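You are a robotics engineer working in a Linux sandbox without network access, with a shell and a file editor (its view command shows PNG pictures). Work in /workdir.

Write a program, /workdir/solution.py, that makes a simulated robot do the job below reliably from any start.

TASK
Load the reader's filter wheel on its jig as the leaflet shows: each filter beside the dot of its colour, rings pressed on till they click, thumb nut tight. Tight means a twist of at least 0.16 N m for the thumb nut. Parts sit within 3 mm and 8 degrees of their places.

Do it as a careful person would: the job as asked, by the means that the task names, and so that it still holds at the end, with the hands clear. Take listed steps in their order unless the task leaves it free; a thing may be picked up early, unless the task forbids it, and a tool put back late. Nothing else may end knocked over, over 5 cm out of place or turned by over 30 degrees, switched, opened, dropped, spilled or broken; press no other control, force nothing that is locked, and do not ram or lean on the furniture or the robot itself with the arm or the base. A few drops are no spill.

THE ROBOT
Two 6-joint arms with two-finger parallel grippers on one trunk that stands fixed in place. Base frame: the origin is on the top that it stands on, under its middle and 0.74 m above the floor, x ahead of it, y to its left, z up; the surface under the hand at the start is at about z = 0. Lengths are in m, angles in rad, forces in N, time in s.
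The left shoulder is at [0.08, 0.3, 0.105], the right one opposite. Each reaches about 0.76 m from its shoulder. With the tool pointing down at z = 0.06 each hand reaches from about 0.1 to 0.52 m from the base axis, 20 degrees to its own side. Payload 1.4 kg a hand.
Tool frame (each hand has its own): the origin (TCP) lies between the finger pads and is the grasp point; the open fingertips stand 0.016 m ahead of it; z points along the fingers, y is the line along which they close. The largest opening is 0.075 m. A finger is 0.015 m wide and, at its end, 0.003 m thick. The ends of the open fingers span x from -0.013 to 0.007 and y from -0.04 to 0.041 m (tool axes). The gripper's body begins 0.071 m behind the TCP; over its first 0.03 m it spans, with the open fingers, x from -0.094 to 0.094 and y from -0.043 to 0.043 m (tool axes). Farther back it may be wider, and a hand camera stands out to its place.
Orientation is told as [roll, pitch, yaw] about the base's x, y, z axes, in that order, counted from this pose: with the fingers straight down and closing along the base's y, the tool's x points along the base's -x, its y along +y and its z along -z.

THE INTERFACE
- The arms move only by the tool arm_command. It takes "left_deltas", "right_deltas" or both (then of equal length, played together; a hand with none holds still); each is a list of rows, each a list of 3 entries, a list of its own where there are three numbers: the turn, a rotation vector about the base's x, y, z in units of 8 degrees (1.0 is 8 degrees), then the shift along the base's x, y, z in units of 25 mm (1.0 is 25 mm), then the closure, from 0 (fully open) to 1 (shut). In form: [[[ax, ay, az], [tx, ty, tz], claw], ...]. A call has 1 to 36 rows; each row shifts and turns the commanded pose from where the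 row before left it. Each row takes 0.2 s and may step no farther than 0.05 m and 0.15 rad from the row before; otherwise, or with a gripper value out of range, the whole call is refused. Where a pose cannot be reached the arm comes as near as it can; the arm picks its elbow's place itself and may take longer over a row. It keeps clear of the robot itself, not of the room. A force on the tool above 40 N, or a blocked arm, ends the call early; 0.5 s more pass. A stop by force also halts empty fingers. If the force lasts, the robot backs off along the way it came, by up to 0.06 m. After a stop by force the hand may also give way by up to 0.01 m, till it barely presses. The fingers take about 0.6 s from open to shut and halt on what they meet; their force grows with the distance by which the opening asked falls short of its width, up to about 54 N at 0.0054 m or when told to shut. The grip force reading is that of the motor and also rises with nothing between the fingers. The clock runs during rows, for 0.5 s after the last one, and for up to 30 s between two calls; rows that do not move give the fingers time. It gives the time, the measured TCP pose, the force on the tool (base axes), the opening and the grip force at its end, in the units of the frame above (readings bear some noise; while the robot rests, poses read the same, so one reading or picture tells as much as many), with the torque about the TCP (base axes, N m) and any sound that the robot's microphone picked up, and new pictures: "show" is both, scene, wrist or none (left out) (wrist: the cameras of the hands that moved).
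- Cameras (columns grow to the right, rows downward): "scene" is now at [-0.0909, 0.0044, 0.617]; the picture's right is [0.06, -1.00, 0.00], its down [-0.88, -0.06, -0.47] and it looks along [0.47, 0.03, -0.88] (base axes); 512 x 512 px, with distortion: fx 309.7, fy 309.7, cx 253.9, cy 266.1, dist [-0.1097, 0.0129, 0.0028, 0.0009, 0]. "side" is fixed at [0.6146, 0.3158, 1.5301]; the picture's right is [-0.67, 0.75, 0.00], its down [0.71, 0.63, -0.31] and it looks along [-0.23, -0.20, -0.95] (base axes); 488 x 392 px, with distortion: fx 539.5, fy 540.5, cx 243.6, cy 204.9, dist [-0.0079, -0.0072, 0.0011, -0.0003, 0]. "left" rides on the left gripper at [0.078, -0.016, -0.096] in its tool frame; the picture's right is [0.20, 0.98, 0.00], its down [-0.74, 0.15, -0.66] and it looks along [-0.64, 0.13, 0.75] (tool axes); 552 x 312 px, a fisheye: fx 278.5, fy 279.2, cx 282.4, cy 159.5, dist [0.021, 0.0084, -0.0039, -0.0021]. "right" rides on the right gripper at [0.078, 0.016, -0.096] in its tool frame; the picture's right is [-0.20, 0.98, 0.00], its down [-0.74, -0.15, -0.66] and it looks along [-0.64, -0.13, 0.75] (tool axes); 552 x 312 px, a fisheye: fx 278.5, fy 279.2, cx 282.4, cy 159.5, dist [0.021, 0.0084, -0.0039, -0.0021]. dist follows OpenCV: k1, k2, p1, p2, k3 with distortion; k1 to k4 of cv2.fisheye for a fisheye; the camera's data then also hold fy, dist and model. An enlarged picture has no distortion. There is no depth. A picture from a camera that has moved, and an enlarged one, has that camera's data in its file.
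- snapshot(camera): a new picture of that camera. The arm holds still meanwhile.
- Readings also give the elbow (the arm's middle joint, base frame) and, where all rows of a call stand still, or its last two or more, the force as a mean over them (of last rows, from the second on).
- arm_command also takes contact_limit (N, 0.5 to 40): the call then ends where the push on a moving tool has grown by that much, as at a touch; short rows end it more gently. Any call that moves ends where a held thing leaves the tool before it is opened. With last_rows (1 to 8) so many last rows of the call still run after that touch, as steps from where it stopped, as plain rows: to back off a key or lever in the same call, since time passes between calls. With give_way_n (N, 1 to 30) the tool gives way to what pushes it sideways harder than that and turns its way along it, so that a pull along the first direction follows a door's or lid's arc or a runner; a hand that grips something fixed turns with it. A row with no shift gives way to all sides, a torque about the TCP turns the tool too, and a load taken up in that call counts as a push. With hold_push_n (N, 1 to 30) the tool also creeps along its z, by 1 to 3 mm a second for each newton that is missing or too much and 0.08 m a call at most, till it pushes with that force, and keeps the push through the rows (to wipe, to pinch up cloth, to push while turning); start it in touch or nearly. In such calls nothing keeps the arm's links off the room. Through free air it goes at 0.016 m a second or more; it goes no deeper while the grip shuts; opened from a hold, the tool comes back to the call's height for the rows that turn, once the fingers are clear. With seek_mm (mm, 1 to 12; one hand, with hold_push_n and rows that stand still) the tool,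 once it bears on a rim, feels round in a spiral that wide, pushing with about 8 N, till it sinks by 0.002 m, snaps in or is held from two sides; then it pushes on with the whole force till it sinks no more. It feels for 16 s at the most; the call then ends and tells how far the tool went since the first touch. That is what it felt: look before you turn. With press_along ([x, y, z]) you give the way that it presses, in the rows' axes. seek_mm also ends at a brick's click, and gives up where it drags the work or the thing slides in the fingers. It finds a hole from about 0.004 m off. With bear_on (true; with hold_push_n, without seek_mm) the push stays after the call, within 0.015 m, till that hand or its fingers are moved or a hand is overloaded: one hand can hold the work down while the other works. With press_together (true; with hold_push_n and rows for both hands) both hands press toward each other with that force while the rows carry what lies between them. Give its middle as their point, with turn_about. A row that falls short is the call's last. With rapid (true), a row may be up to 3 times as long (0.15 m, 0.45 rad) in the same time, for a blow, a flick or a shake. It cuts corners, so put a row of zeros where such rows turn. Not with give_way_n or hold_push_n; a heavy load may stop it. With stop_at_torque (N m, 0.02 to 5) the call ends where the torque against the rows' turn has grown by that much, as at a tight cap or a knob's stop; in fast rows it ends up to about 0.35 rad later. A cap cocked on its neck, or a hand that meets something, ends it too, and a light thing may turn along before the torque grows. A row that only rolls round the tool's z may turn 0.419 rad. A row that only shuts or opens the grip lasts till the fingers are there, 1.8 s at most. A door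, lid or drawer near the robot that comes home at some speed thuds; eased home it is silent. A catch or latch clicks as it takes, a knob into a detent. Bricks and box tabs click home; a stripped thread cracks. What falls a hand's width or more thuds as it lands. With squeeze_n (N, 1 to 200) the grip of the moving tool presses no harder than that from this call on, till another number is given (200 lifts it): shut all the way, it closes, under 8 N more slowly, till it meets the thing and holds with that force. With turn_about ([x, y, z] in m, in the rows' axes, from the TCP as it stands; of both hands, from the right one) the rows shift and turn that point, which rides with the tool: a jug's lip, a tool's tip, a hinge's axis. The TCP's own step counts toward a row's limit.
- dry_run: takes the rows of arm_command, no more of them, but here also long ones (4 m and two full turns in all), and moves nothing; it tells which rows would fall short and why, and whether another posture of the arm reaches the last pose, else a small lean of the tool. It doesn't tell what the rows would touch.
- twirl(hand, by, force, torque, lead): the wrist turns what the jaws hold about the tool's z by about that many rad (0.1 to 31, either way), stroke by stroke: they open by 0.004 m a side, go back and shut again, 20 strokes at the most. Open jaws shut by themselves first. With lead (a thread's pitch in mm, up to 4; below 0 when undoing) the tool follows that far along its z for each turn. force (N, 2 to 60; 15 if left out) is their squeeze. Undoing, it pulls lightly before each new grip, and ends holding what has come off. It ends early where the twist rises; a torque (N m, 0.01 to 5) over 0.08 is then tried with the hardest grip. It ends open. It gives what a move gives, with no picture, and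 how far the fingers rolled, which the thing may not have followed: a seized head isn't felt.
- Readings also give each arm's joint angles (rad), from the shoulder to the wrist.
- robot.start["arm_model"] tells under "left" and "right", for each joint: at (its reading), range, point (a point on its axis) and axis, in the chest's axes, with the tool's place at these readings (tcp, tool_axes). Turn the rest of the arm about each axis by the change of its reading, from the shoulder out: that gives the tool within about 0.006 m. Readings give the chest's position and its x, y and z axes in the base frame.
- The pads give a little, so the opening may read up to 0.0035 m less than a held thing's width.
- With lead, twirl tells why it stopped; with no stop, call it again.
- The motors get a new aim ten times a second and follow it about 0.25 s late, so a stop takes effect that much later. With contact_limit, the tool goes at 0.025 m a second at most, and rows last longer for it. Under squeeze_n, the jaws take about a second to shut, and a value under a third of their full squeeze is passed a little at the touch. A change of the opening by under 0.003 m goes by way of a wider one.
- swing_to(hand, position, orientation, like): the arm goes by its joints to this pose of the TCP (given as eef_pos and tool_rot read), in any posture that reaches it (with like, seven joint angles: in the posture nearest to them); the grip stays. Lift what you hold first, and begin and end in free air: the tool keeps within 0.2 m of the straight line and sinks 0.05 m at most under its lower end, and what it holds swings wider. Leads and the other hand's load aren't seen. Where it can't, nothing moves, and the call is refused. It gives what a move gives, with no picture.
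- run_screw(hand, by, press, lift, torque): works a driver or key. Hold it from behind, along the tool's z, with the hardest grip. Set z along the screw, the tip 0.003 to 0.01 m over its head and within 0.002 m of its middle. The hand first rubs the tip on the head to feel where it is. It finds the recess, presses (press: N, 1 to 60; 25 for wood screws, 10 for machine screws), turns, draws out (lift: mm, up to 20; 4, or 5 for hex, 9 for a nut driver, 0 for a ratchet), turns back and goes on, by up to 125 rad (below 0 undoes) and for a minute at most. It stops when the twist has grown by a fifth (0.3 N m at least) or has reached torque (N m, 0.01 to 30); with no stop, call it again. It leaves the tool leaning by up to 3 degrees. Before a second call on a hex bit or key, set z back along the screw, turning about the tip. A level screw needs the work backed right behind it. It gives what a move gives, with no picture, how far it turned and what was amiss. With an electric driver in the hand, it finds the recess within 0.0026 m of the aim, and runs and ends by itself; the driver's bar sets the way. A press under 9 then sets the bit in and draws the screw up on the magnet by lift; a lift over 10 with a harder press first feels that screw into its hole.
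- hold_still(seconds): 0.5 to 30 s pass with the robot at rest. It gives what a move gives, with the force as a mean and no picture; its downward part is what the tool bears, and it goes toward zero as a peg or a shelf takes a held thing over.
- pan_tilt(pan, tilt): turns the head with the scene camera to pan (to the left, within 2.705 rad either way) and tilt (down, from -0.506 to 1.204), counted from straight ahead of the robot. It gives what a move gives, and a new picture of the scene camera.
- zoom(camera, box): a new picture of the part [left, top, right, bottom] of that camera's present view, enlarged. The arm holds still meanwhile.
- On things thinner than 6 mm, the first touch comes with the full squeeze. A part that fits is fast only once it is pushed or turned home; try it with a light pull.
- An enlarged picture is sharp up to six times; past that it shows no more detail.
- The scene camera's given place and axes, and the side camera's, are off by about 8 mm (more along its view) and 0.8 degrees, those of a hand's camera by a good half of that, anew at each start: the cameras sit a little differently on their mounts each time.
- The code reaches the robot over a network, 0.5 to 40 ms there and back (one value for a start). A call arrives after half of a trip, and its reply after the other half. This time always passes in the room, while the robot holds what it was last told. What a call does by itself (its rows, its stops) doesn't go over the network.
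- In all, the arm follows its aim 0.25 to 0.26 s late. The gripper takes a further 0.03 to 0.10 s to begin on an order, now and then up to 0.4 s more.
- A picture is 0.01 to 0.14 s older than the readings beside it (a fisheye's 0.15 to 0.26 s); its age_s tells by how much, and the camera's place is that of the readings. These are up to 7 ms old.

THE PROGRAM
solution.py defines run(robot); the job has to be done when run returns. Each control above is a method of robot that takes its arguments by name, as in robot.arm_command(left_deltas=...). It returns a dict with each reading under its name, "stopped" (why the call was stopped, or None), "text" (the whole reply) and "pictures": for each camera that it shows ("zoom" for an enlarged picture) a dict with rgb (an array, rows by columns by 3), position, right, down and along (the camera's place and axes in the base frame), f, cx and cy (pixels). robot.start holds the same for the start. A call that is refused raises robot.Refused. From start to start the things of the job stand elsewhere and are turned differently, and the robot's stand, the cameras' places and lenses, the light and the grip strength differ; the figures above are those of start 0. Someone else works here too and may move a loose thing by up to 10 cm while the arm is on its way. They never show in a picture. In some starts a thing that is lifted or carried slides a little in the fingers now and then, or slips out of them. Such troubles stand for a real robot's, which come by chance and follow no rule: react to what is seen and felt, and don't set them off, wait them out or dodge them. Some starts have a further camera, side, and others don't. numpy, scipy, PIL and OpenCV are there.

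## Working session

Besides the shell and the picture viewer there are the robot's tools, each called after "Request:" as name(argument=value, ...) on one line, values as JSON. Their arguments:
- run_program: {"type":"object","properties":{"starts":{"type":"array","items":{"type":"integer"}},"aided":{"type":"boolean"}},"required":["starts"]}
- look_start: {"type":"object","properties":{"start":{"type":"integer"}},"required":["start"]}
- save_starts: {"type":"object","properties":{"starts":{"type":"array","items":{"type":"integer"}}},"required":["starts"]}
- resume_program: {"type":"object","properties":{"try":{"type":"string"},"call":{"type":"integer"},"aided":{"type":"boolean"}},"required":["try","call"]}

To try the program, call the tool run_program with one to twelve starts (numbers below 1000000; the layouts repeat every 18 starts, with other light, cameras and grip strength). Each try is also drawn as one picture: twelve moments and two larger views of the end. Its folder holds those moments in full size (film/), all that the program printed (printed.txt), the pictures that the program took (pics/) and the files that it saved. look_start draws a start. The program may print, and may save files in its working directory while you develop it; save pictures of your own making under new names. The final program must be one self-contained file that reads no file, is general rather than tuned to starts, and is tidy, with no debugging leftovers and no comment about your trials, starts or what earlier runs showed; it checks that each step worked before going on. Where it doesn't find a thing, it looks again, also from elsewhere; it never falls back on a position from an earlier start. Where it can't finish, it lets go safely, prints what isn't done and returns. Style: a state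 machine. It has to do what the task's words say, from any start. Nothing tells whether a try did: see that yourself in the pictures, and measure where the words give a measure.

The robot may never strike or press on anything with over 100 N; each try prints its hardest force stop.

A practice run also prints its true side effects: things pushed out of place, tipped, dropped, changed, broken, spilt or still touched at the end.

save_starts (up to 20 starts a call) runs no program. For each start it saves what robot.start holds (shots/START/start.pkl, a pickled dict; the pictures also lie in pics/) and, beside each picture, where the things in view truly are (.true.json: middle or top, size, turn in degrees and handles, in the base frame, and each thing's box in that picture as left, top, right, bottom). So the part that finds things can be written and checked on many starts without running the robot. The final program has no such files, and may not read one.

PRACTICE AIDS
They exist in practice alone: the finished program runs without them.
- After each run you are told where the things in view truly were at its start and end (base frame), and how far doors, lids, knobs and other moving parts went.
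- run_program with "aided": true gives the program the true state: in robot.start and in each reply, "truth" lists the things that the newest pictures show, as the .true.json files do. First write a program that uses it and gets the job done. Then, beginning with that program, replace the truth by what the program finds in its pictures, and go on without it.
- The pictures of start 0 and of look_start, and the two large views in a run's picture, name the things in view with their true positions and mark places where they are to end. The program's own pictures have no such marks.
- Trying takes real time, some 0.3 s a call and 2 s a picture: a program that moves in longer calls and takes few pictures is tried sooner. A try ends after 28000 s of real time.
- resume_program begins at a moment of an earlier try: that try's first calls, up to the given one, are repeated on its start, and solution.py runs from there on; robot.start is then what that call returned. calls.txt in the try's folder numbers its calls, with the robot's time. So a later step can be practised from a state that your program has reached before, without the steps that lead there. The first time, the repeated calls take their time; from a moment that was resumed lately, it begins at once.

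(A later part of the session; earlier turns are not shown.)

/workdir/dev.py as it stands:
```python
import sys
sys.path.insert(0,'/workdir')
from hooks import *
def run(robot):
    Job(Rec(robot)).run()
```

```bash
cd /workdir && ls && wc -l src/*.py hooks.py dev.py && cat src/h_job.py
```

```text
__pycache__
build.py
c3.py
chk.py
cl.py
dev.py
ex.py
g10.py
g9.py
hooks.py
kin.py
lib.py
mont.py
old
pics
raw.py
replay.py
runs
shots
solution.py
src
start0
tmp
vis0.py
  102 src/a_geom.py
  176 src/b_shapes.py
  245 src/c_vision.py
   73 src/d_belief.py
  218 src/e_arm.py
  254 src/f_bench.py
  164 src/g_plan.py
  476 src/h_job.py
  112 hooks.py
    5 dev.py
 1825 total
# ---------------------------------------------------------------- the job

LOOKOUT = 0.07                  # the hand first looks at a part from this height above its grip
ASIDE = 100 * DEG               # how far an idle arm swings out
MOST_ROUNDS = 10                # times that a part is fetched for one step
NUT_SQUEEZE, NUT_TWIST = 35, 0.35
MOST_STROKES = 45


class State(Enum):
    SURVEY = auto()
    CHOOSE = auto()
    SEARCH = auto()
    READ_DOTS = auto()
    APPROACH = auto()
    GRIP = auto()
    CARRY = auto()
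    ALIGN = auto()
    INSERT = auto()
    PRESS = auto()
    START_NUT = auto()
    TURN_NUT = auto()
    RELEASE = auto()
    SET_DOWN = auto()
    RECOVER = auto()
    FINISH = auto()
    END = auto()


@dataclass(eq=False)
class Step:
    kind: Kind
    pocket: int = None
    colour: str = ""
    done: bool = False

    @property
    def seat(self):
        """Where its part belongs, on the jig or the wheel."""
        offset = 0 if self.pocket is None else POCKET_RADIUS * heading(POCKET_ANGLES[self.pocket])
        return pose(offset + UP * FITS[self.kind].seat)

    @property
    def name(self):
        where = "" if self.pocket is None else f" at pocket {self.pocket + 1}"
        return f"{self.colour} {self.kind.name}{where}".strip()


class Job:
    """The state machine. Each state is the method of its name, which returns the next state."""

    def __init__(self, robot):
        self.robot, self.bench = robot, Bench(robot)
        self.planner = Planner(self.bench)
        self.steps = [Step(WHEEL), *(Step(kind, pocket) for kind in (FILTER, RING) for pocket in range(6)), Step(COVER), Step(NUT)]
        self.step = self.part = self.plan = self.wheel = None
        self.rounds = self.searches = self.misfits = self.strokes = 0

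    def run(self, state=State.SURVEY):
        while state is not State.END:
            try:
                state = getattr(self, state.name.lower())()
            except self.robot.Refused:
                state = State.END if state is State.FINISH else State.FINISH if state is State.RECOVER else State.RECOVER
        undone = [step.name for step in self.waiting]
        print("Not done: " + ", ".join(undone) if undone else "The filter wheel is loaded.")

    # ------------------------------------------------------------ what is at hand

    @property
    def waiting(self):
        return [step for step in self.steps if not step.done]

    @property
    def arm(self):
        return self.plan.arm

    @property
    def base(self):
        return self.wheel or self.bench.jig

    def seat(self, step=None):
        return self.base.pose() @ (step or self.step).seat

    def holding(self):
        return self.part is not None and self.part.parent is self.arm and self.arm.opening > self.part.kind.width - 0.007

    def all_found(self):
        """Whether every part that is still needed is known to stand somewhere."""
        names = {kind: [thing.colour for thing in self.bench.loose() if thing.kind is kind] for kind in PARTS}
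        found = {kind: len(set(names[kind]) if kind is FILTER else names[kind]) for kind in PARTS}
        return all(found[kind] >= sum(step.kind is kind for step in self.waiting) for kind in PARTS)

    def hand_for(self, frame):
        """Where the tool has to be for the part in it to stand at frame."""
        hand = frame @ inv(self.part.local())
        if self.part.kind.mark:
            return hand
        return frame @ upright((0, 0, 0), self.plan.put_yaw - hand_yaw(hand)) @ inv(self.part.local())

    def offset(self):
        """How far the part is from its seat."""
        return self.part.place() - self.seat()[:3, 3]

    # ------------------------------------------------------------ moving about and looking round

    def travel(self, arm, goal, snug=True):
        load = self.part if self.part is not None and self.part.parent is arm else None
        return arm.glide(self.planner.way(arm, goal, load), 0.035, snug)

    def park(self, arm, swing=ASIDE):
        """Takes the arm up and out of the way: to its own side, or straight ahead."""
        azimuth = swing * np.sign(arm.chain.foot[1])
        goal = pose(arm.chain.foot + (0.37 if swing else 0.3) * heading(azimuth) + 0.21 * UP, tool_rotation(azimuth, 30 * DEG))
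        if norm(arm.place() - goal[:3, 3]) > 0.04:
            self.travel(arm, goal, snug=False)

    def make_way(self, arm):
        for other in self.bench.arms:
            if other is not arm:
                self.park(other)

    def panorama(self):
        return [self.bench.head.face(np.array([0.25, y, 0])) for y in (-0.45, 0.45, 0)]

    def lookouts(self, places, radius):
        """Rounds of views of the places: the head's with the arms aside and ahead, then a hand's of each."""
        bench = self.bench
        for swing in (ASIDE, 0):
            for arm in bench.arms:
                self.park(arm, swing)
            yield [(bench.gaze(place, radius), place) for place in places]
        for place in places:
            arm = min(bench.arms, key=lambda arm: norm(place - arm.chain.foot))
            azimuth, distance = arm.chain.azimuth(place), norm((place - arm.chain.foot)[:2])
            reach = np.clip(distance - 0.12, 0.15, 0.36)
            self.make_way(arm)
            self.travel(arm, pose(arm.chain.foot + reach * heading(azimuth) + 0.17 * UP,
                                  tool_rotation(azimuth, np.interp(distance, (0.2, 0.55), (0, 28 * DEG)))), snug=False)
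            yield [(bench.look(arm, place, radius), place)]

    def find(self, kinds, middle, enough):
        """Scans the table round middle for these kinds till enough() holds; tells whether it does."""
        places = [middle * (1, 1, 0) + (x, y, 0) for y in (0, -0.28, 0.28) for x in (0.07, -0.18)]
        for views in self.lookouts(places, 0.2):
            for view, place in views:
                view.pose = view.mount @ view.camera.local()
                self.bench.scan(view, place, 0.2, kinds)
            if enough():
                return True
        return False

    # ------------------------------------------------------------ finding and choosing

    def survey(self):
        bench, eye = self.bench, self.bench.head.pose()
        ahead = np.array([0.36, 0.45 * eye[1, 2] / eye[0, 2], 0])
        views = self.panorama()
        for arm in bench.arms:
            bench.calibrate(arm)
            self.park(arm)
        views += self.panorama()
        if not self.find([JIG], ahead, lambda: bench.loose(JIG)):
            return State.FINISH
        bench.jig = bench.loose(JIG)[0]
        bench.sight(bench.jig, bench.gaze(bench.jig.place(), 0.13), PUSHED)
        self.find(PARTS, bench.jig.place(), self.all_found)
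        bench.clutter = Clutter(bench.jig, views)
        bench.clutter.leave_out(bench.things, [arm.chain.foot for arm in bench.arms])
        return State.CHOOSE

    def search(self):
        self.searches += 1
        for thing in self.bench.loose():
            self.bench.things.remove(thing)
        self.find(PARTS, self.bench.jig.place(), self.all_found)
        return State.CHOOSE

    def read_dots(self):
        """Gives each pocket the colour of its dot."""
        bench, wheel, names = self.bench, self.wheel, [None] * 6
        for [(view, _)] in self.lookouts([wheel.place()], 0.085):
            if bench.sight(wheel, view, FIXED):
                names = [dot_name(view, wheel.pose(), angle) or name for angle, name in zip(POCKET_ANGLES, names)]
            unseen = set(HUES) - set(names)
            if len(unseen) == names.count(None) <= 1:
                for step in self.steps:
                    if step.kind is FILTER:
                        step.colour = names[step.pocket] or unseen.pop()
                return State.CHOOSE
        return State.FINISH

    def choose(self):
        """Of the steps that are due, picks the one that is easiest to do, its part and the grip."""
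        bench, planner = self.bench, self.planner
        self.rounds += 1
        if not self.waiting or self.rounds > MOST_ROUNDS:
            return State.FINISH
        kind = self.waiting[0].kind
        if kind is FILTER and not self.waiting[0].colour:
            return State.READ_DOTS
        choices = [(step, thing) for step in self.waiting if step.kind is kind for thing in bench.loose(kind, step.colour)]
        picks, puts = {}, {}
        for step, thing in choices:
            if thing not in picks:
                picks[thing] = {arm: planner.grips(arm, thing, thing.place()) for arm in bench.arms}
            if step not in puts:
                puts[step] = {arm: planner.fittings(arm, thing, self.seat(step)) for arm in bench.arms}
        options = [(planner.direct(thing, self.seat(step), picks[thing], puts[step]), step, thing) for step, thing in choices]
        options.sort(key=lambda option: option[0].cost)
        if options and options[0][0].cost > 4:
            for step, thing in {thing: (step, thing) for _, step, thing in options[::-1]}.values():
                options.append((planner.indirect(thing, self.seat(step), picks[thing], puts[step]), step, thing))
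            options.sort(key=lambda option: option[0].cost)
        if not options or options[0][0].cost == np.inf:
            return State.SEARCH if self.searches < 3 else State.FINISH
        self.plan, self.step, self.part = options[0]
        self.misfits = 0
        return State.APPROACH

    # ------------------------------------------------------------ fetching a part

    def grip_place(self):
        return grip_pose(self.part.kind, self.part.place(), self.plan.pick_yaw, self.plan.tilt)

    def approach(self):
        """Goes above the part and sees that it is there and that the fingers have room round it."""
        bench, arm, part, plan = self.bench, self.arm, self.part, self.plan
        self.make_way(arm)
        arm.closure = 1 - (part.kind.width + OPEN_PLAY) / 0.075
        if part.kind is WHEEL and plan.halt is None:
            # The wheel hides most of the jig from the hand that holds it, so that hand looks at the jig first.
            self.travel(arm, raised(grip_pose(WHEEL, self.seat()[:3, 3], plan.put_yaw, plan.tilt), FITS[WHEEL].hover))
            bench.sight(bench.jig, bench.look(arm, self.seat()[:3, 3], 0.12), PUSHED)
        if not self.travel(arm, raised(self.grip_place(), LOOKOUT)):
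            return State.RECOVER
        place = part.place()
        view = bench.look(arm, place, 0.12)
        if not bench.sight(part, view, PUSHED):
            bench.things.remove(part)
        bench.refresh(view, place, 0.08)
        if part not in bench.things or not self.planner.allows(arm, part, self.grip_place()):
            return State.CHOOSE
        if not self.travel(arm, raised(self.grip_place(), APPROACH)):
            return State.RECOVER
        if not bench.sight(part, bench.look(arm, part.place() + 0.01 * UP, part.kind.radius + 0.015), PUSHED):
            return State.RECOVER
        return State.GRIP

    def grip(self):
        bench, arm, part = self.bench, self.arm, self.part
        goal, kind = self.grip_place(), part.kind
        for _ in range(3):
            if not arm.move(goal):
                return State.RECOVER
            miss = norm(arm.place() - goal[:3, 3])
            if not 2 * MM < miss < 5 * MM:
                break
        if miss > 3 * MM:
            return State.RECOVER
        arm.set_opening(0)
        if not -5 * MM < arm.opening - kind.width < 2 * MM:
            return State.RECOVER
        held = inv(arm.pose()) @ part.pose()
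        held[1, 3] -= apply(held, UP * (kind.height - kind.bite / 2))[1]
        part.attach(arm, held, GRIPPED)
        arm.move(raised(arm.pose(), APPROACH))
        if not self.holding():
            return State.RECOVER
        if not bench.sight(part, bench.look(arm, part.place() + 0.01 * UP, kind.radius + 0.01), SLIPPED):
            return State.SET_DOWN
        return State.CARRY if self.plan.halt is None else State.SET_DOWN

    def carry(self):
        goal = self.hand_for(raised(self.seat(), FITS[self.part.kind].hover))
        return State.ALIGN if self.travel(self.arm, goal) and self.holding() else State.RECOVER

    # ------------------------------------------------------------ fitting it

    def inspect(self):
        """Looks at the part in the hand and at what it goes on; tells whether both show."""
        bench, part = self.bench, self.part
        view = bench.look(self.arm, part.place() + 0.005 * UP, FITS[part.kind].view)
        return bench.sight(part, view, SLIPPED, only_news=True) & bench.sight(self.base, view, FIXED)

    def align(self):
        """Brings the part down to its gate, right above its seat."""
        fit, arm = FITS[self.part.kind], self.arm
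        stops = [((0, 0, fit.gate), 0.6 * MM)]
        if self.part.kind is WHEEL and self.offset()[2] > fit.gate + 0.01:
            # The stud passes the flat side of the wheel's bore first.
            stops[:0] = [((MM, 0, fit.hover), MM), ((MM, 0, fit.gate), 3 * MM)]
        seen = self.inspect()
        for aim, tolerance in stops:
            for _ in range(6):
                goal = self.seat() @ pose(aim)
                miss = self.part.place() - goal[:3, 3]
                if seen and norm(miss[:2]) < tolerance and abs(miss[2]) < 3 * MM:
                    break
                if not arm.move(self.hand_for(goal), snug=True) or not self.holding():
                    return State.RECOVER
                seen = self.inspect()
            if norm(miss[:2]) > 2 * tolerance:
                return State.SET_DOWN
        return State.START_NUT if self.part.kind is NUT else State.INSERT

    def insert(self):
        """Lowers the part bit by bit. Where it lags behind, it has met a rim, and the hand feels for the hole."""
        arm, felt = self.arm, False
        aim = self.offset()[2]
        while aim > MM:
            depth = aim + 0.5 * MM if aim < 0.013 else 0.009
            arm.lower(depth)
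            aim -= depth
            if not self.holding():
                return State.RECOVER
            if self.offset()[2] - max(aim, 0) > 4 * MM:
                if felt:
                    return self.misfit()
                arm.send([arm.row()] * 2, hold_push_n=8, seek_mm=3, press_along=[0, 0, -1])
                felt, aim = True, self.offset()[2]
        self.inspect()
        if self.offset()[2] > 4 * MM or norm(self.offset()[:2]) > 2.5 * MM:
            return self.misfit()
        return State.PRESS if self.part.kind is RING else State.RELEASE

    def misfit(self):
        """Lifts the part off again, to try anew from above or with another grip."""
        self.misfits += 1
        self.arm.move(raised(self.arm.pose(), max(FITS[self.part.kind].gate - self.offset()[2], 0)), 0.004)
        return State.RECOVER if not self.holding() else State.ALIGN if self.misfits < 3 else State.SET_DOWN

    def press(self):
        """Presses a ring till it clicks."""
        arm = self.arm
        for push in (8, 16, 24):
            if "snap" in arm.heard:
                break
            arm.send([arm.row()] * 8, hold_push_n=push, press_along=[0, 0, -1])
        return State.RELEASE if "snap" in arm.heard else self.misfit()

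    def stroke(self, angle, pace=7 * DEG, **options):
        """Turns the hand clockwise about the stud; tells whether the twist stopped it."""
        arm, axis = self.arm, pose(self.part.place())
        turns = np.linspace(0, -angle, int(angle / pace) + 2)
        readings = arm.readings_for([axis @ upright((0, 0, 0), turn) @ inv(axis) @ arm.pose() for turn in turns])
        rows = [arm.row(difference(after, before)) for before, after in zip(readings, readings[1:])]
        return "torque" in (arm.send(rows + [arm.row()] * 2, stop_at_torque=NUT_TWIST, **options)["stopped"] or "")

    def start_nut(self):
        """Sets the nut on the stud, gives it its first stroke, and tries it with a light pull."""
        arm, nut = self.arm, self.part
        lengths = self.planner.strokes(arm, nut, self.seat()[:3, 3])[1]
        length = lengths[np.abs(wrap(YAWS - self.plan.put_yaw)).argmin(), np.abs(TILTS - self.plan.tilt).argmin()]
        arm.lower(self.offset()[2] - 0.005)
        self.stroke(max(length, 40 * DEG), hold_push_n=3, press_along=[0, 0, -1])
        height = self.offset()[2]
        arm.lower(-0.007)
        if not self.holding():
            return State.RECOVER
        if self.offset()[2] - height > 4 * MM:
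            self.misfits += 1
            return State.CARRY if self.misfits < 4 else State.SET_DOWN
        arm.lower(0.007)
        self.let_go(pose(UP * (FITS[NUT].seat + height)))
        self.strokes = 0
        return State.TURN_NUT

    def turn_nut(self):
        """Takes the nut anew and turns it by a stroke. It is tight when it stands on its seat and bears the twist."""
        bench, arm, nut = self.bench, self.arm, self.part
        self.strokes += 1
        costs, lengths = self.planner.strokes(arm, nut, self.seat()[:3, 3])
        if self.strokes > MOST_STROKES or costs.min() == np.inf:
            return State.FINISH
        best = np.unravel_index((costs + 0.5 * np.abs(TILTS - self.plan.tilt)).argmin(), costs.shape)
        tilt, back = TILTS[best[1]], (YAWS[best[0]] - hand_yaw(arm.pose()) + 1) % (2 * np.pi) - 1
        yaws = hand_yaw(arm.pose()) + np.linspace(0, back, 12)
        tilts = np.linspace(self.plan.tilt, tilt, 12)
        arm.glide(arm.readings_for([grip_pose(NUT, nut.place(), *angles) for angles in zip(yaws, tilts)]), 0.035)
        self.plan.tilt = tilt
        bench.belief.widen(nut.block, spread(0, (0, 0, 0.5)))
        view = bench.look(arm, nut.place() + 0.005 * UP, FITS[NUT].view)
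        bench.sight(self.base, view, FIXED)
        if not bench.sight(nut, view, SLIPPED):
            self.rounds += 1
            return State.TURN_NUT if self.rounds % 3 else State.RECOVER
        if norm(arm.place() - grip_pose(NUT, nut.place(), yaws[-1], tilt)[:3, 3]) > 2 * MM:
            arm.move(grip_pose(NUT, nut.place(), yaws[-1], tilt))
        arm.set_opening(0, squeeze_n=NUT_SQUEEZE)
        self.step.done = self.stroke(lengths[best]) and self.offset()[2] < 2 * MM and self.bears_twist()
        arm.set_opening(NUT.width + OPEN_PLAY)
        return State.FINISH if self.step.done else State.TURN_NUT

    def bears_twist(self):
        """Turns on in small steps; tells whether the twist, read at rest, reaches what is wanted."""
        arm, axis = self.arm, pose(self.part.place())
        for _ in range(10):
            before, after = arm.readings_for([arm.pose(), axis @ upright((0, 0, 0), -2 * DEG) @ inv(axis) @ arm.pose()])
            if arm.send([arm.row(difference(after, before))] + [arm.row()] * 2)[f"{arm.side}_ft_torque"][2] > NUT_TWIST:
                return True
        return False

    def let_go(self, seat):
        self.arm.set_opening(self.part.kind.width + (OPEN_PLAY if self.part.kind is NUT else RELEASE_PLAY))
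        self.part.attach(self.base, seat, spread((0.3, 0.3, 1), (0.3, 0.3, 0.5)))

    def release(self):
        """Lets go, and sees that the part sits where it belongs."""
        bench, arm, part = self.bench, self.arm, self.part
        self.let_go(self.step.seat)
        for height in (0.03, 0.015, 0.015):
            self.travel(arm, raised(arm.pose(), height), snug=False)
            view = bench.look(arm, part.place() + 0.005 * UP, FITS[part.kind].view)
            bench.sight(self.base, view, FIXED)
            if bench.sight(part, view, PUSHED if part.kind is WHEEL else SLIPPED) and norm(self.offset()) < 2.5 * MM:
                self.step.done, self.rounds, self.searches = True, 0, 0
                self.wheel = self.wheel or part
                return State.CHOOSE
        return State.RECOVER

    # ------------------------------------------------------------ when it doesn't go straight

    def set_down(self):
        """Stands the part on the table, at its planned halt or any free place, to take it anew."""
        arm, part, plan = self.arm, self.part, self.plan
        if plan.halt is None:
            for place in self.planner.free_places(part, [arm]):
                costs = self.planner.grips(arm, part, place)[:, np.abs(TILTS - plan.tilt).argmin()]
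                if costs.min() < np.inf:
                    plan.put_yaw = YAWS[costs.argmin()]
                    plan.halt = upright(place, yaw_of(part.pose()) + plan.put_yaw - hand_yaw(arm.pose()))
                    break
            else:
                return State.FINISH
        if not self.travel(arm, self.hand_for(raised(plan.halt, APPROACH))) or not self.holding():
            return State.RECOVER
        self.bench.sight(part, self.bench.look(arm, part.place(), part.kind.radius + 0.02), SLIPPED, only_news=True)
        arm.move(self.hand_for(raised(plan.halt, 0.006)))
        arm.lower(part.place()[2] + 2 * MM)
        arm.set_opening(part.kind.width + OPEN_PLAY)
        part.attach(None, upright(part.place() * (1, 1, 0), yaw_of(part.pose())), PUSHED)
        self.travel(arm, raised(arm.pose(), APPROACH), snug=False)
        return State.CHOOSE

    def recover(self):
        """Backs off. A part that isn't in the hand as it should be is looked for anew."""
        if self.plan is None:
            return State.FINISH
        arm, part = self.arm, self.part
        self.rounds += 1
        if not self.holding():
            arm.set_opening(part.kind.width + OPEN_PLAY)
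            if part in self.bench.things and not self.step.done:
                self.bench.things.remove(part)
        self.travel(arm, raised(arm.pose(), 0.04), snug=False)
        if self.rounds > MOST_ROUNDS:
            return State.FINISH
        return State.SET_DOWN if self.holding() else State.SEARCH

    def finish(self):
        """Lets go of whatever is still held, on what lies below it, and takes both hands clear."""
        if self.plan is not None:
            arm = self.arm
            if self.holding():
                arm.send(arm.rows([raised(arm.command, -self.part.place()[2])], 0.004), contact_limit=12)
                self.part.attach(None, self.part.pose(), PUSHED)
            arm.set_opening(max(arm.opening, self.part.kind.width + OPEN_PLAY))
            self.travel(arm, raised(arm.pose(), 0.04), snug=False)
        for arm in self.bench.arms:
            self.park(arm)
        return State.END


def run(robot):
    Job(robot).run()
```

```bash
cd /workdir && cat src/f_bench.py src/g_plan.py
```

```text
# ---------------------------------------------------------------- the bench: looking, and keeping clear

# How unsure a pose is at first, and how far it may change unnoticed, by where the thing is.
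ON_TABLE = spread((0.1, 0.1, 20), (30, 30, 0.2))
PUSHED = spread((0.05, 0.05, 4), (6, 6, 0.1))
GRIPPED = spread((0.5, 1.0, 0.7), (1.0, 0.4, 0.7))
SLIPPED = spread((1, 4, 2), (2, 0.3, 2))
FIXED = spread(0.01, 0.01)
PICTURE_NOISE = np.diag(spread(0.1, 0.12) ** 2)
EDGE_ERROR = 0.12 * MM


class Head:
    """The head with the scene camera."""

    side = "scene"

    def __init__(self, robot, belief):
        self.robot, self.lens = robot, robot.start["pictures"]["scene"]
        self.camera = Body(belief, self, np.eye(4), spread(0.7, (5, 5, 7)))
        self.belief = belief

    def pose(self):
        return camera_pose(self.lens)

    def effect(self, point):
        return np.zeros((6, len(self.belief.mean)))

    def face(self, point):
        """Turns to the point and returns the whole view."""
        way = point - self.pose()[:3, 3]
        tilt = np.clip(np.arctan2(-way[2], norm(way[:2])), 0, 1.2)
        lens = self.robot.pan_tilt(pan=float(np.arctan2(way[1], way[0])), tilt=float(tilt))["pictures"]["scene"]
        matrix = np.array([[lens["f"], 0, lens["cx"]], [0, lens["f"], lens["cy"]], [0, 0, 1]])
        self.lens = lens
        return View({**lens, "rgb": cv2.undistort(lens["rgb"], matrix, np.array(lens.get("dist", np.zeros(5))))}, self.camera)

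    def sees(self, point):
        middle = np.array(self.lens["rgb"].shape[1::-1]) / 2
        return (np.abs(lens_pixel(self.lens, apply(inv(self.pose()), point)) - middle) < middle / 2).all()


class Clutter:
    """A map, in the jig's frame, of where something that isn't part of the job stands on the table."""

    CELL, REACH, HEIGHT = 4 * MM, 1.0, 0.135

    def __init__(self, jig, views):
        ticks = np.arange(-self.REACH, self.REACH, self.CELL)
        self.jig, self.eye = jig, apply(inv(jig.pose()), views[0].pose[:3, 3])
        self.cells = np.stack(np.meshgrid(ticks, ticks, [0.0], indexing="ij"), axis=-1)[:, :, 0]
        near = np.linalg.norm(self.cells - (0.15, 0, 0), axis=-1) < 0.25
        self.taken = np.ones(near.shape, bool)
        for view in views:
            view.pose = view.mount @ view.camera.local()
            pixels = view.pixels(apply(jig.pose(), self.cells))
            shows = view.shows(pixels.reshape(-1, 2)).reshape(near.shape)
            if (shows & near).sum() > 1000:
                light = np.log(np.maximum(view.sample(pixels), 1))
                light -= np.median(light[shows & near], axis=0)
                tint = np.linalg.norm(light[..., ::2] - light[..., 1:2], axis=-1)
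                self.taken &= ~(shows & (tint < 0.09) & (light[..., 1] > -0.6))
        self.distances = None

    def leave_out(self, things, feet):
        """Clears the places where the jig, its leaflet, these things and the arms' flat feet show."""
        frame, x, y = inv(self.jig.pose()), self.cells[..., 0], self.cells[..., 1]
        self.taken &= (np.abs(x) > 0.1) | (np.abs(y) > 0.11)
        self.taken &= (x > -0.11) | (np.abs(y) > 0.24)
        for foot in feet:
            self.taken &= (np.abs(apply(self.jig.pose(), self.cells) - foot) > (0.08, 0.13, 1)).any(axis=-1)
        for thing in things:
            place = apply(frame, thing.place())
            shadow = (place - self.eye) * (1, 1, 0) * thing.kind.height / self.eye[2] / 2
            self.taken &= np.linalg.norm(self.cells - place - shadow, axis=-1) > thing.kind.radius + norm(shadow) + 4 * MM
        solid = cv2.morphologyEx(self.taken.astype(np.uint8), cv2.MORPH_OPEN, np.ones((3, 3), np.uint8))
        outside, inside = (cv2.distanceTransform(mask, cv2.DIST_L2, 5) for mask in (1 - solid, solid))
        self.distances = (outside - inside) * self.CELL

    def gaps(self, points):
        local = apply(inv(self.jig.pose()), points)
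        cell = np.clip(np.round((local[..., :2] + self.REACH) / self.CELL).astype(int), 0, len(self.distances) - 1)
        return to_block(self.distances[cell[..., 0], cell[..., 1]], local[..., 2] - self.HEIGHT)


def to_block(sideways, above):
    """The distance from a block that stands on the table, below zero inside it."""
    return np.where((sideways > 0) & (above > 0), np.hypot(sideways, above), np.maximum(sideways, above))


class Bench:
    """All that is known of the table and what stands on it."""

    def __init__(self, robot):
        self.robot, self.belief = robot, Belief()
        self.head = Head(robot, self.belief)
        self.arms = [Arm(robot, side, self.belief) for side in ("left", "right")]
        self.things, self.jig, self.clutter = [], None, None

    def loose(self, kind=None, colour=""):
        """The parts of that kind and colour, or all parts, that are known to stand about."""
        return [thing for thing in self.things if thing.parent is None
                and (thing.kind in PARTS if kind is None else thing.kind is kind and thing.colour == colour)]

    def view(self, owner, point, radius):
        """An enlarged picture of what lies within radius of point, by the head's or a hand's camera."""
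        lens, local = owner.lens, apply(inv(owner.camera.pose()), point)
        size = np.array(lens["rgb"].shape[1::-1])
        half = np.clip(lens["f"] * np.arctan(radius / norm(local)), size[0] / 12, size[0] / 2.5)
        keep = np.minimum(half, size / 2)
        middle = np.clip(lens_pixel(lens, local), keep, size - keep)
        box = np.r_[np.maximum(middle - half, 0), np.minimum(middle + half, size)].astype(int)
        return View(self.robot.zoom(camera=owner.side, box=box.tolist())["pictures"]["zoom"], owner.camera)

    def gaze(self, point, radius):
        """A view by the head's camera."""
        if not self.head.sees(point):
            self.head.face(point)
        return self.view(self.head, point, radius)

    def look(self, arm, point, radius):
        """A view by the arm's camera, with the arm's fingers marked in it."""
        view = self.view(arm, point, radius)
        for corners in finger_pieces(arm.opening):
            view.cover(apply(arm.pose(), corners))
        return view

    def match(self, body, shape, view, slack):
        """Looks for a body's shape in a view; slack is how far it may have moved."""
        view.pose, guess, axes = view.camera.pose(), body.pose(), turned(body.base())
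        effect = body.effect(guess[:3, 3]) - view.camera.effect(guess[:3, 3])
        doubt = effect @ self.belief.cov @ effect.T + axes @ np.diag(slack ** 2) @ axes.T + PICTURE_NOISE
        hidden = self.screen(view, body)
        first = Matcher(view, shape, guess, doubt, hidden).best()
        if first is None or first.share > 0.65:
            return first
        second = Matcher(view, shape, guess, doubt + np.diag(spread(0.6, 2) ** 2), hidden).best()
        return second if second is not None and second.share > first.share + 0.05 else first

    def screen(self, view, body):
        """A test for which points the things other than body hide from the view."""
        eye, place = view.pose[:3, 3], body.place()
        others = [(thing.kind.shape, inv(thing.pose())) for thing in self.things
                  if thing is not body and norm(thing.place() - place) < 0.22]

        def hidden(points):
            out = np.zeros(len(points), bool)
            for shape, frame in others:
                out |= shape.hides(apply(frame, points), apply(frame, eye), 0.6 * MM)
            return out
        return hidden

    def learn(self, body, view, match, slack, only_news=False):
        """Takes a match into the belief. One that surprises is put down to the body's having moved."""
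        origin = body.place()
        effect = body.effect(origin) - view.camera.effect(origin)
        miss, noise = difference(match.pose, body.pose()) + match.rest, match.noise + PICTURE_NOISE
        if isinstance(body, Thing):
            blur, ray = EDGE_ERROR / body.kind.radius, origin - view.pose[:3, 3]
            noise[:3, :3] += np.eye(3) * (2 * blur) ** 2
            noise[3:, 3:] += np.outer(ray, ray) * (blur / 2) ** 2
        if self.belief.surprise(effect, miss, noise) > 20:
            self.belief.widen(body.block, slack)
        elif only_news:
            return
        if self.belief.surprise(effect, miss, noise) > 20 and isinstance(view.camera.parent, Arm):
            self.belief.widen(view.camera.parent.local, 1.5 * Arm.LOCAL_DOUBT)
        self.belief.update(effect, miss, noise)

    def sight(self, thing, view, slack, only_news=False):
        """Finds a known thing in a view and learns from it; tells whether it is there."""
        match = self.match(thing, thing.kind.shape, view, slack)
        if match is None or match.share < thing.kind.least_share or match.count < 30:
            return False
        if thing.parent is None and thing.kind is not JIG and colour_name(view, thing.kind, match.pose) != thing.colour:
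            return False
        self.learn(thing, view, match, slack, only_news)
        return True

    def calibrate(self, arm):
        """Finds how the arm's camera sits by where it shows the fingers."""
        fingers = Body(self.belief, arm, np.eye(4), FIXED)
        view = self.view(arm, apply(arm.pose(), (0, 0, 0.004)), 0.058)
        match = self.match(fingers, fingers_shape(arm.opening), view, FIXED)
        if match is None or match.share < 0.6:
            return False
        self.learn(fingers, view, match, FIXED)
        return True

    def vacant(self, place, radius):
        """Whether something of that radius could stand at place, going by what is known."""
        if self.jig is not None:
            x, y, _ = apply(inv(self.jig.pose()), place)
            if (abs(x) < 0.075 + radius / 2 and abs(y) < 0.085 + radius / 2) or (x < -0.15 and abs(y) < 0.24):
                return False
        return all(norm((thing.place() - place)[:2]) > thing.kind.radius + radius - 0.006
                   for thing in self.things if thing.parent is None and thing.kind is not JIG)

    def scan(self, view, middle, reach, kinds):
        """Adds the things of these kinds that a view shows on the table within reach of middle."""
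        found = []
        for kind in kinds:
            doubt = np.diag(spread((0.5, 0.5, 2), (3, 3, 2)) ** 2)
            for spot in spots(view, kind, middle, reach):
                frame = upright([*spot, 0])
                if not self.vacant(frame[:3, 3], kind.radius) or colour_name(view, kind, frame) is None:
                    continue
                if kind.mark:
                    frame = upright([*spot, 0], direction(view, kind, spot))
                match = Matcher(view, kind.shape, frame, doubt).best()
                if match is not None and match.share > 0.62 and match.count > 30:
                    found.append((match, kind, colour_name(view, kind, match.pose)))
        for match, kind, colour in sorted(found, key=lambda entry: -entry[0].share):
            place = match.pose[:3, 3] * (1, 1, 0)
            if colour is not None and self.vacant(place, kind.radius):
                self.things.append(Thing(self.belief, kind, colour, upright(place, yaw_of(match.pose)), ON_TABLE))
                self.learn(self.things[-1], view, match, FIXED)

    def refresh(self, view, middle, reach):
        """Brings what is known of the loose parts within reach of middle up to date."""
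        for thing in self.loose():
            if norm((thing.place() - middle)[:2]) < reach + thing.kind.radius and self.in_plain_sight(thing, view):
                if not self.sight(thing, view, PUSHED):
                    self.things.remove(thing)
        self.scan(view, middle, reach + 0.03, PARTS)

    def in_plain_sight(self, thing, view):
        points = ring_of_points(thing.pose(), thing.kind.radius, thing.kind.bulk[0][1])
        return (view.shows(view.pixels(points)) & ~self.screen(view, thing)(points)).mean() > 0.85

    def clearance(self, points, ignored=None, table=True):
        """The least distance to the table and the known things on it for each set of points (sets x points x 3)."""
        def to_cylinder(place, radius, height):
            return to_block(np.hypot(points[..., 0] - place[0], points[..., 1] - place[1]) - radius,
                            points[..., 2] - place[2] - height)

        gaps = [to_cylinder(np.zeros(3), 0.06, 0.7), points[..., 2] + (0 if table else 1)]
        for arm in self.arms:
            sideways = (np.abs(points - arm.chain.foot)[..., :2] - (0.035, 0.1)).max(axis=-1)
            gaps += [to_cylinder(arm.chain.foot, 0.055, 0.12), to_block(sideways, points[..., 2] - 0.005)]
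        if self.jig is not None:
            x, y, z = np.moveaxis(apply(inv(self.jig.pose()), points), -1, 0)
            plate = to_block(np.maximum(np.abs(x) - 0.08, np.abs(y) - 0.09), z - 0.008)
            leaflet = np.maximum.reduce([0.87 * (x + 0.135 + 0.55 * z), np.abs(y) - 0.22, z - 0.27])
            gaps += [plate, leaflet]
        low, high = points.min(axis=(0, 1)) - 0.1, points.max(axis=(0, 1)) + 0.1
        gaps += [to_cylinder(thing.place(), *cylinder) for thing in self.things for cylinder in thing.kind.bulk
                 if thing is not ignored and (low < thing.place()).all() and (thing.place() < high).all()]
        return np.min([gap.min(axis=-1) for gap in gaps], axis=0)

    def elbow_room(self, points):
        """The same for all that isn't known by name; till that is mapped, it may be anywhere."""
        gaps = points[..., 2] - Clutter.HEIGHT if self.clutter is None else self.clutter.gaps(points)
        return gaps.min(axis=-1)
# ---------------------------------------------------------------- choosing grips and ways

YAWS = np.arange(-180, 180, 10) * DEG
TILTS = np.arange(-8, 37, 4) * DEG
APPROACH = 0.028                # the hand comes straight down on a part from this height
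OPEN_PLAY, RELEASE_PLAY = 0.013, 0.006


@dataclass(frozen=True)
class Fit:
    """How a kind of part goes on. The wheel's seat is on the jig, that of all others on the wheel."""

    seat: float                 # the height of its seat there
    hover: float                # how far above the seat it is clear of everything
    gate: float                 # how far above the seat it is about to meet what it fits
    view: float                 # the radius of the view that shows it and what it goes on


FITS = {WHEEL: Fit(0.0143, 0.057, 0.027, 0.12), FILTER: Fit(0.003, 0.03, 0.0115, 0.065), RING: Fit(0.008, 0.03, 0.016, 0.065),
        COVER: Fit(0.0256, 0.033, 0.027, 0.09), NUT: Fit(0.0426, 0.02, 0.01, 0.09)}


def grip_pose(kind, place, yaw, tilt):
    """Where the tool holds an upright part that stands at place."""
    rotation = tool_rotation(yaw, tilt)
    position = place - rotation @ (-0.001, 0, 0.012)
    lowest = min((rotation @ (x, 0, 0.016))[2] for x in (-0.007, 0.005))
    position[2] = place[2] + kind.height - kind.bite - lowest
    return pose(position, rotation)


def hand_yaw(frame):
    return np.arctan2(-frame[..., 0, 1], frame[..., 1, 1])


def spread_over(frames, points):
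    return np.einsum("nij,kj->nki", frames[:, :3, :3], points) + frames[:, None, :3, 3]


@dataclass
class Plan:
    """One way to move a part: with which arm, and how the hand stands as it takes it and lets it go."""

    cost: float
    arm: Arm
    tilt: float
    pick_yaw: float
    put_yaw: float
    halt: np.ndarray = None     # where on the table it goes, if it has to be taken anew from there


class Planner:
    def __init__(self, bench):
        self.bench = bench

    def costs(self, arm, frames, lift, opening, thing):
        """How awkward each tool pose is, with the way straight up from it; infinite if it won't do."""
        above = frames.copy()
        above[:, 2, 3] += lift
        cost = np.full(len(frames), np.inf)
        if norm(frames[0, :3, 3] - arm.chain.foot) > 0.66:
            return cost
        readings = arm.readings_for(np.concatenate([frames, above]), 1)
        joints, miss = arm.chain.inverse(readings)
        room = np.minimum(joints - arm.chain.low, arm.chain.high - joints).min(axis=1).reshape(2, -1).min(axis=0)
        good = (miss.reshape(2, -1) < 0.3 * MM).all(axis=0)
        if good.any():
            points = spread_over(frames[good], hand_points(opening))
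            high = points[..., 2].mean(axis=0) > points[..., 2].min() + 0.008
            tips = self.bench.clearance(points[:, ~high], thing) if not high.all() else np.full(good.sum(), 1.0)
            rest = self.bench.clearance(points[:, high], thing)
            twist = np.abs(wrap(hand_yaw(frames[good]) - arm.chain.azimuth(frames[good, :3, 3])))
            cost[good] = (np.where((tips > 0.4 * MM) & (rest > 2.5 * MM), 0, np.inf) + 0.25 * twist
                          + 3 * MM / np.clip(rest, MM, 12 * MM) + 25 * np.maximum(0.22 - room[good], 0) ** 2
                          + 60 * np.maximum(0.025 - self.bench.elbow_room(points), 0))
        return cost

    def grips(self, arm, thing, place, lift=APPROACH, play=OPEN_PLAY):
        """The cost of holding the thing at place, by yaw and tilt."""
        frames = np.array([grip_pose(thing.kind, place, yaw, tilt) for yaw in YAWS for tilt in TILTS])
        return self.costs(arm, frames, lift, thing.kind.width + play, thing).reshape(len(YAWS), len(TILTS))

    def allows(self, arm, thing, grip):
        return self.costs(arm, grip[None], APPROACH, thing.kind.width + OPEN_PLAY, thing)[0] < np.inf

    def strokes(self, arm, nut, place):
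        """The cost of beginning a clockwise stroke on the nut at place, and its length, by yaw and tilt."""
        costs = self.grips(arm, nut, place, 0.012)
        lengths = np.cumprod([np.roll(costs, count, axis=0) < 2 for count in range(15)], axis=0).sum(axis=0) - 1
        return np.where(lengths > 3, costs + 0.15 * (14 - lengths), np.inf), lengths * (YAWS[1] - YAWS[0])

    def fittings(self, arm, thing, seat):
        """The cost of holding the thing as it goes on its seat, by yaw and tilt."""
        if thing.kind is NUT:
            return self.strokes(arm, thing, seat[:3, 3])[0]
        return self.grips(arm, thing, seat[:3, 3], FITS[thing.kind].hover, RELEASE_PLAY)

    @staticmethod
    def pair(arm, picks, puts, turn):
        """The best plan from the two tables of costs; turn is by how much the part has to turn, if it matters."""
        total = picks[:, None] + puts[None] + 1.2 * np.abs(TILTS)
        if turn is not None:
            total[np.abs(wrap(YAWS - YAWS[:, None] - turn)) > 5.01 * DEG] = np.inf
        pick, put, tilt = np.unravel_index(total.argmin(), total.shape)
        return Plan(total.min(), arm, TILTS[tilt], YAWS[pick], YAWS[put])

    def direct(self, thing, seat, picks, puts):
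        """The best plan to take the thing to its seat with one grip, given each arm's tables of costs."""
        turn = wrap(yaw_of(seat) - yaw_of(thing.pose())) if thing.kind.mark else None
        return min((self.pair(arm, picks[arm], puts[arm], turn) for arm in picks), key=lambda plan: plan.cost)

    def free_places(self, thing, arms):
        """Places on the table with room for the thing and a hand, the handiest for the arms first."""
        bench = self.bench
        places = np.stack(np.meshgrid(np.arange(0.1, 0.6, 0.02), np.arange(-0.8, 0.8, 0.02), [0.0]), axis=-1).reshape(-1, 1, 3)
        room = np.minimum(bench.clearance(places, thing, table=False), bench.elbow_room(places) - 0.05) - thing.kind.radius
        places, room = places[room > 0.012, 0], room[room > 0.012]
        bother = 0.2 * np.linalg.norm(places - thing.place(), axis=1) - 3 * np.minimum(room, 0.04)
        for arm in arms:
            bother += np.abs(np.linalg.norm(places - arm.chain.foot, axis=1) - 0.3) ** 2 * 5
        chosen = []
        for place in places[np.argsort(bother)[:150]]:
            if all(norm(place - other) > 0.05 for other in chosen):
                chosen.append(place)
        return chosen[:3]

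    def indirect(self, thing, seat, picks, puts):
        """The first half of the best plan to take the thing to its seat by way of a halt on the table."""
        best = Plan(np.inf, None, 0, 0, 0)
        for first in (arm for arm in picks if np.isfinite(picks[arm]).any()):
            for second in (arm for arm in puts if np.isfinite(puts[arm]).any()):
                for place in self.free_places(thing, (first, second)):
                    there = {arm: self.grips(arm, thing, place) for arm in {first, second}}
                    for turn in YAWS if thing.kind.mark else [None]:
                        yaw = yaw_of(thing.pose()) + (turn or 0)
                        plan = self.pair(first, picks[first], there[first], turn)
                        plan.cost += self.pair(second, there[second], puts[second], None if turn is None else yaw_of(seat) - yaw).cost
                        plan.halt = upright(place, yaw)
                        best = min(best, plan, key=lambda plan: plan.cost)
        return best

    def way(self, arm, goal, load=None):
        """Readings along a clear way through the air to the goal, or as near to it as the joints allow."""
        points = hand_points(max(arm.opening, 0.03))
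        if load is not None:
            points = np.vstack([points, ring_of_points(load.local(), load.kind.radius, 0)])
        here, best = arm.pose(), None
        for rise in (0, 0.025, 0.05, 0.08, 0.12, 0.17):
            top = min(here[2, 3], goal[2, 3]) + rise
            stops = [raised(frame, max(top - frame[2, 3], 0)) for frame in (here, goal)] + [goal]
            joints = np.vstack([arm.joints, arm.chain.inverse(arm.readings_for(stops), 0.02)[0]])
            joints = np.vstack([np.linspace(one, two, int(np.abs(two - one).max() / 0.07) + 2)[1:]
                                for one, two in zip(joints, joints[1:])])
            readings = arm.chain.forward(joints)[0]
            frames = np.array([here] + [nudged(reading, error) for reading, error in zip(readings, arm.errors(joints))])
            swept = spread_over(frames, points)
            gaps = np.minimum(self.bench.clearance(swept, load), self.bench.elbow_room(swept))
            wanted = np.minimum(*(gaps[end] + 0.25 * np.linalg.norm((frames - frames[end])[:, :2, 3], axis=1) for end in (0, -1)))
            spare = (gaps - np.minimum(wanted, 0.031) + MM).min()
            if best is None or spare > best[0]:
                best = spare, readings
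            if spare >= 0:
                break
        return best[1]
```

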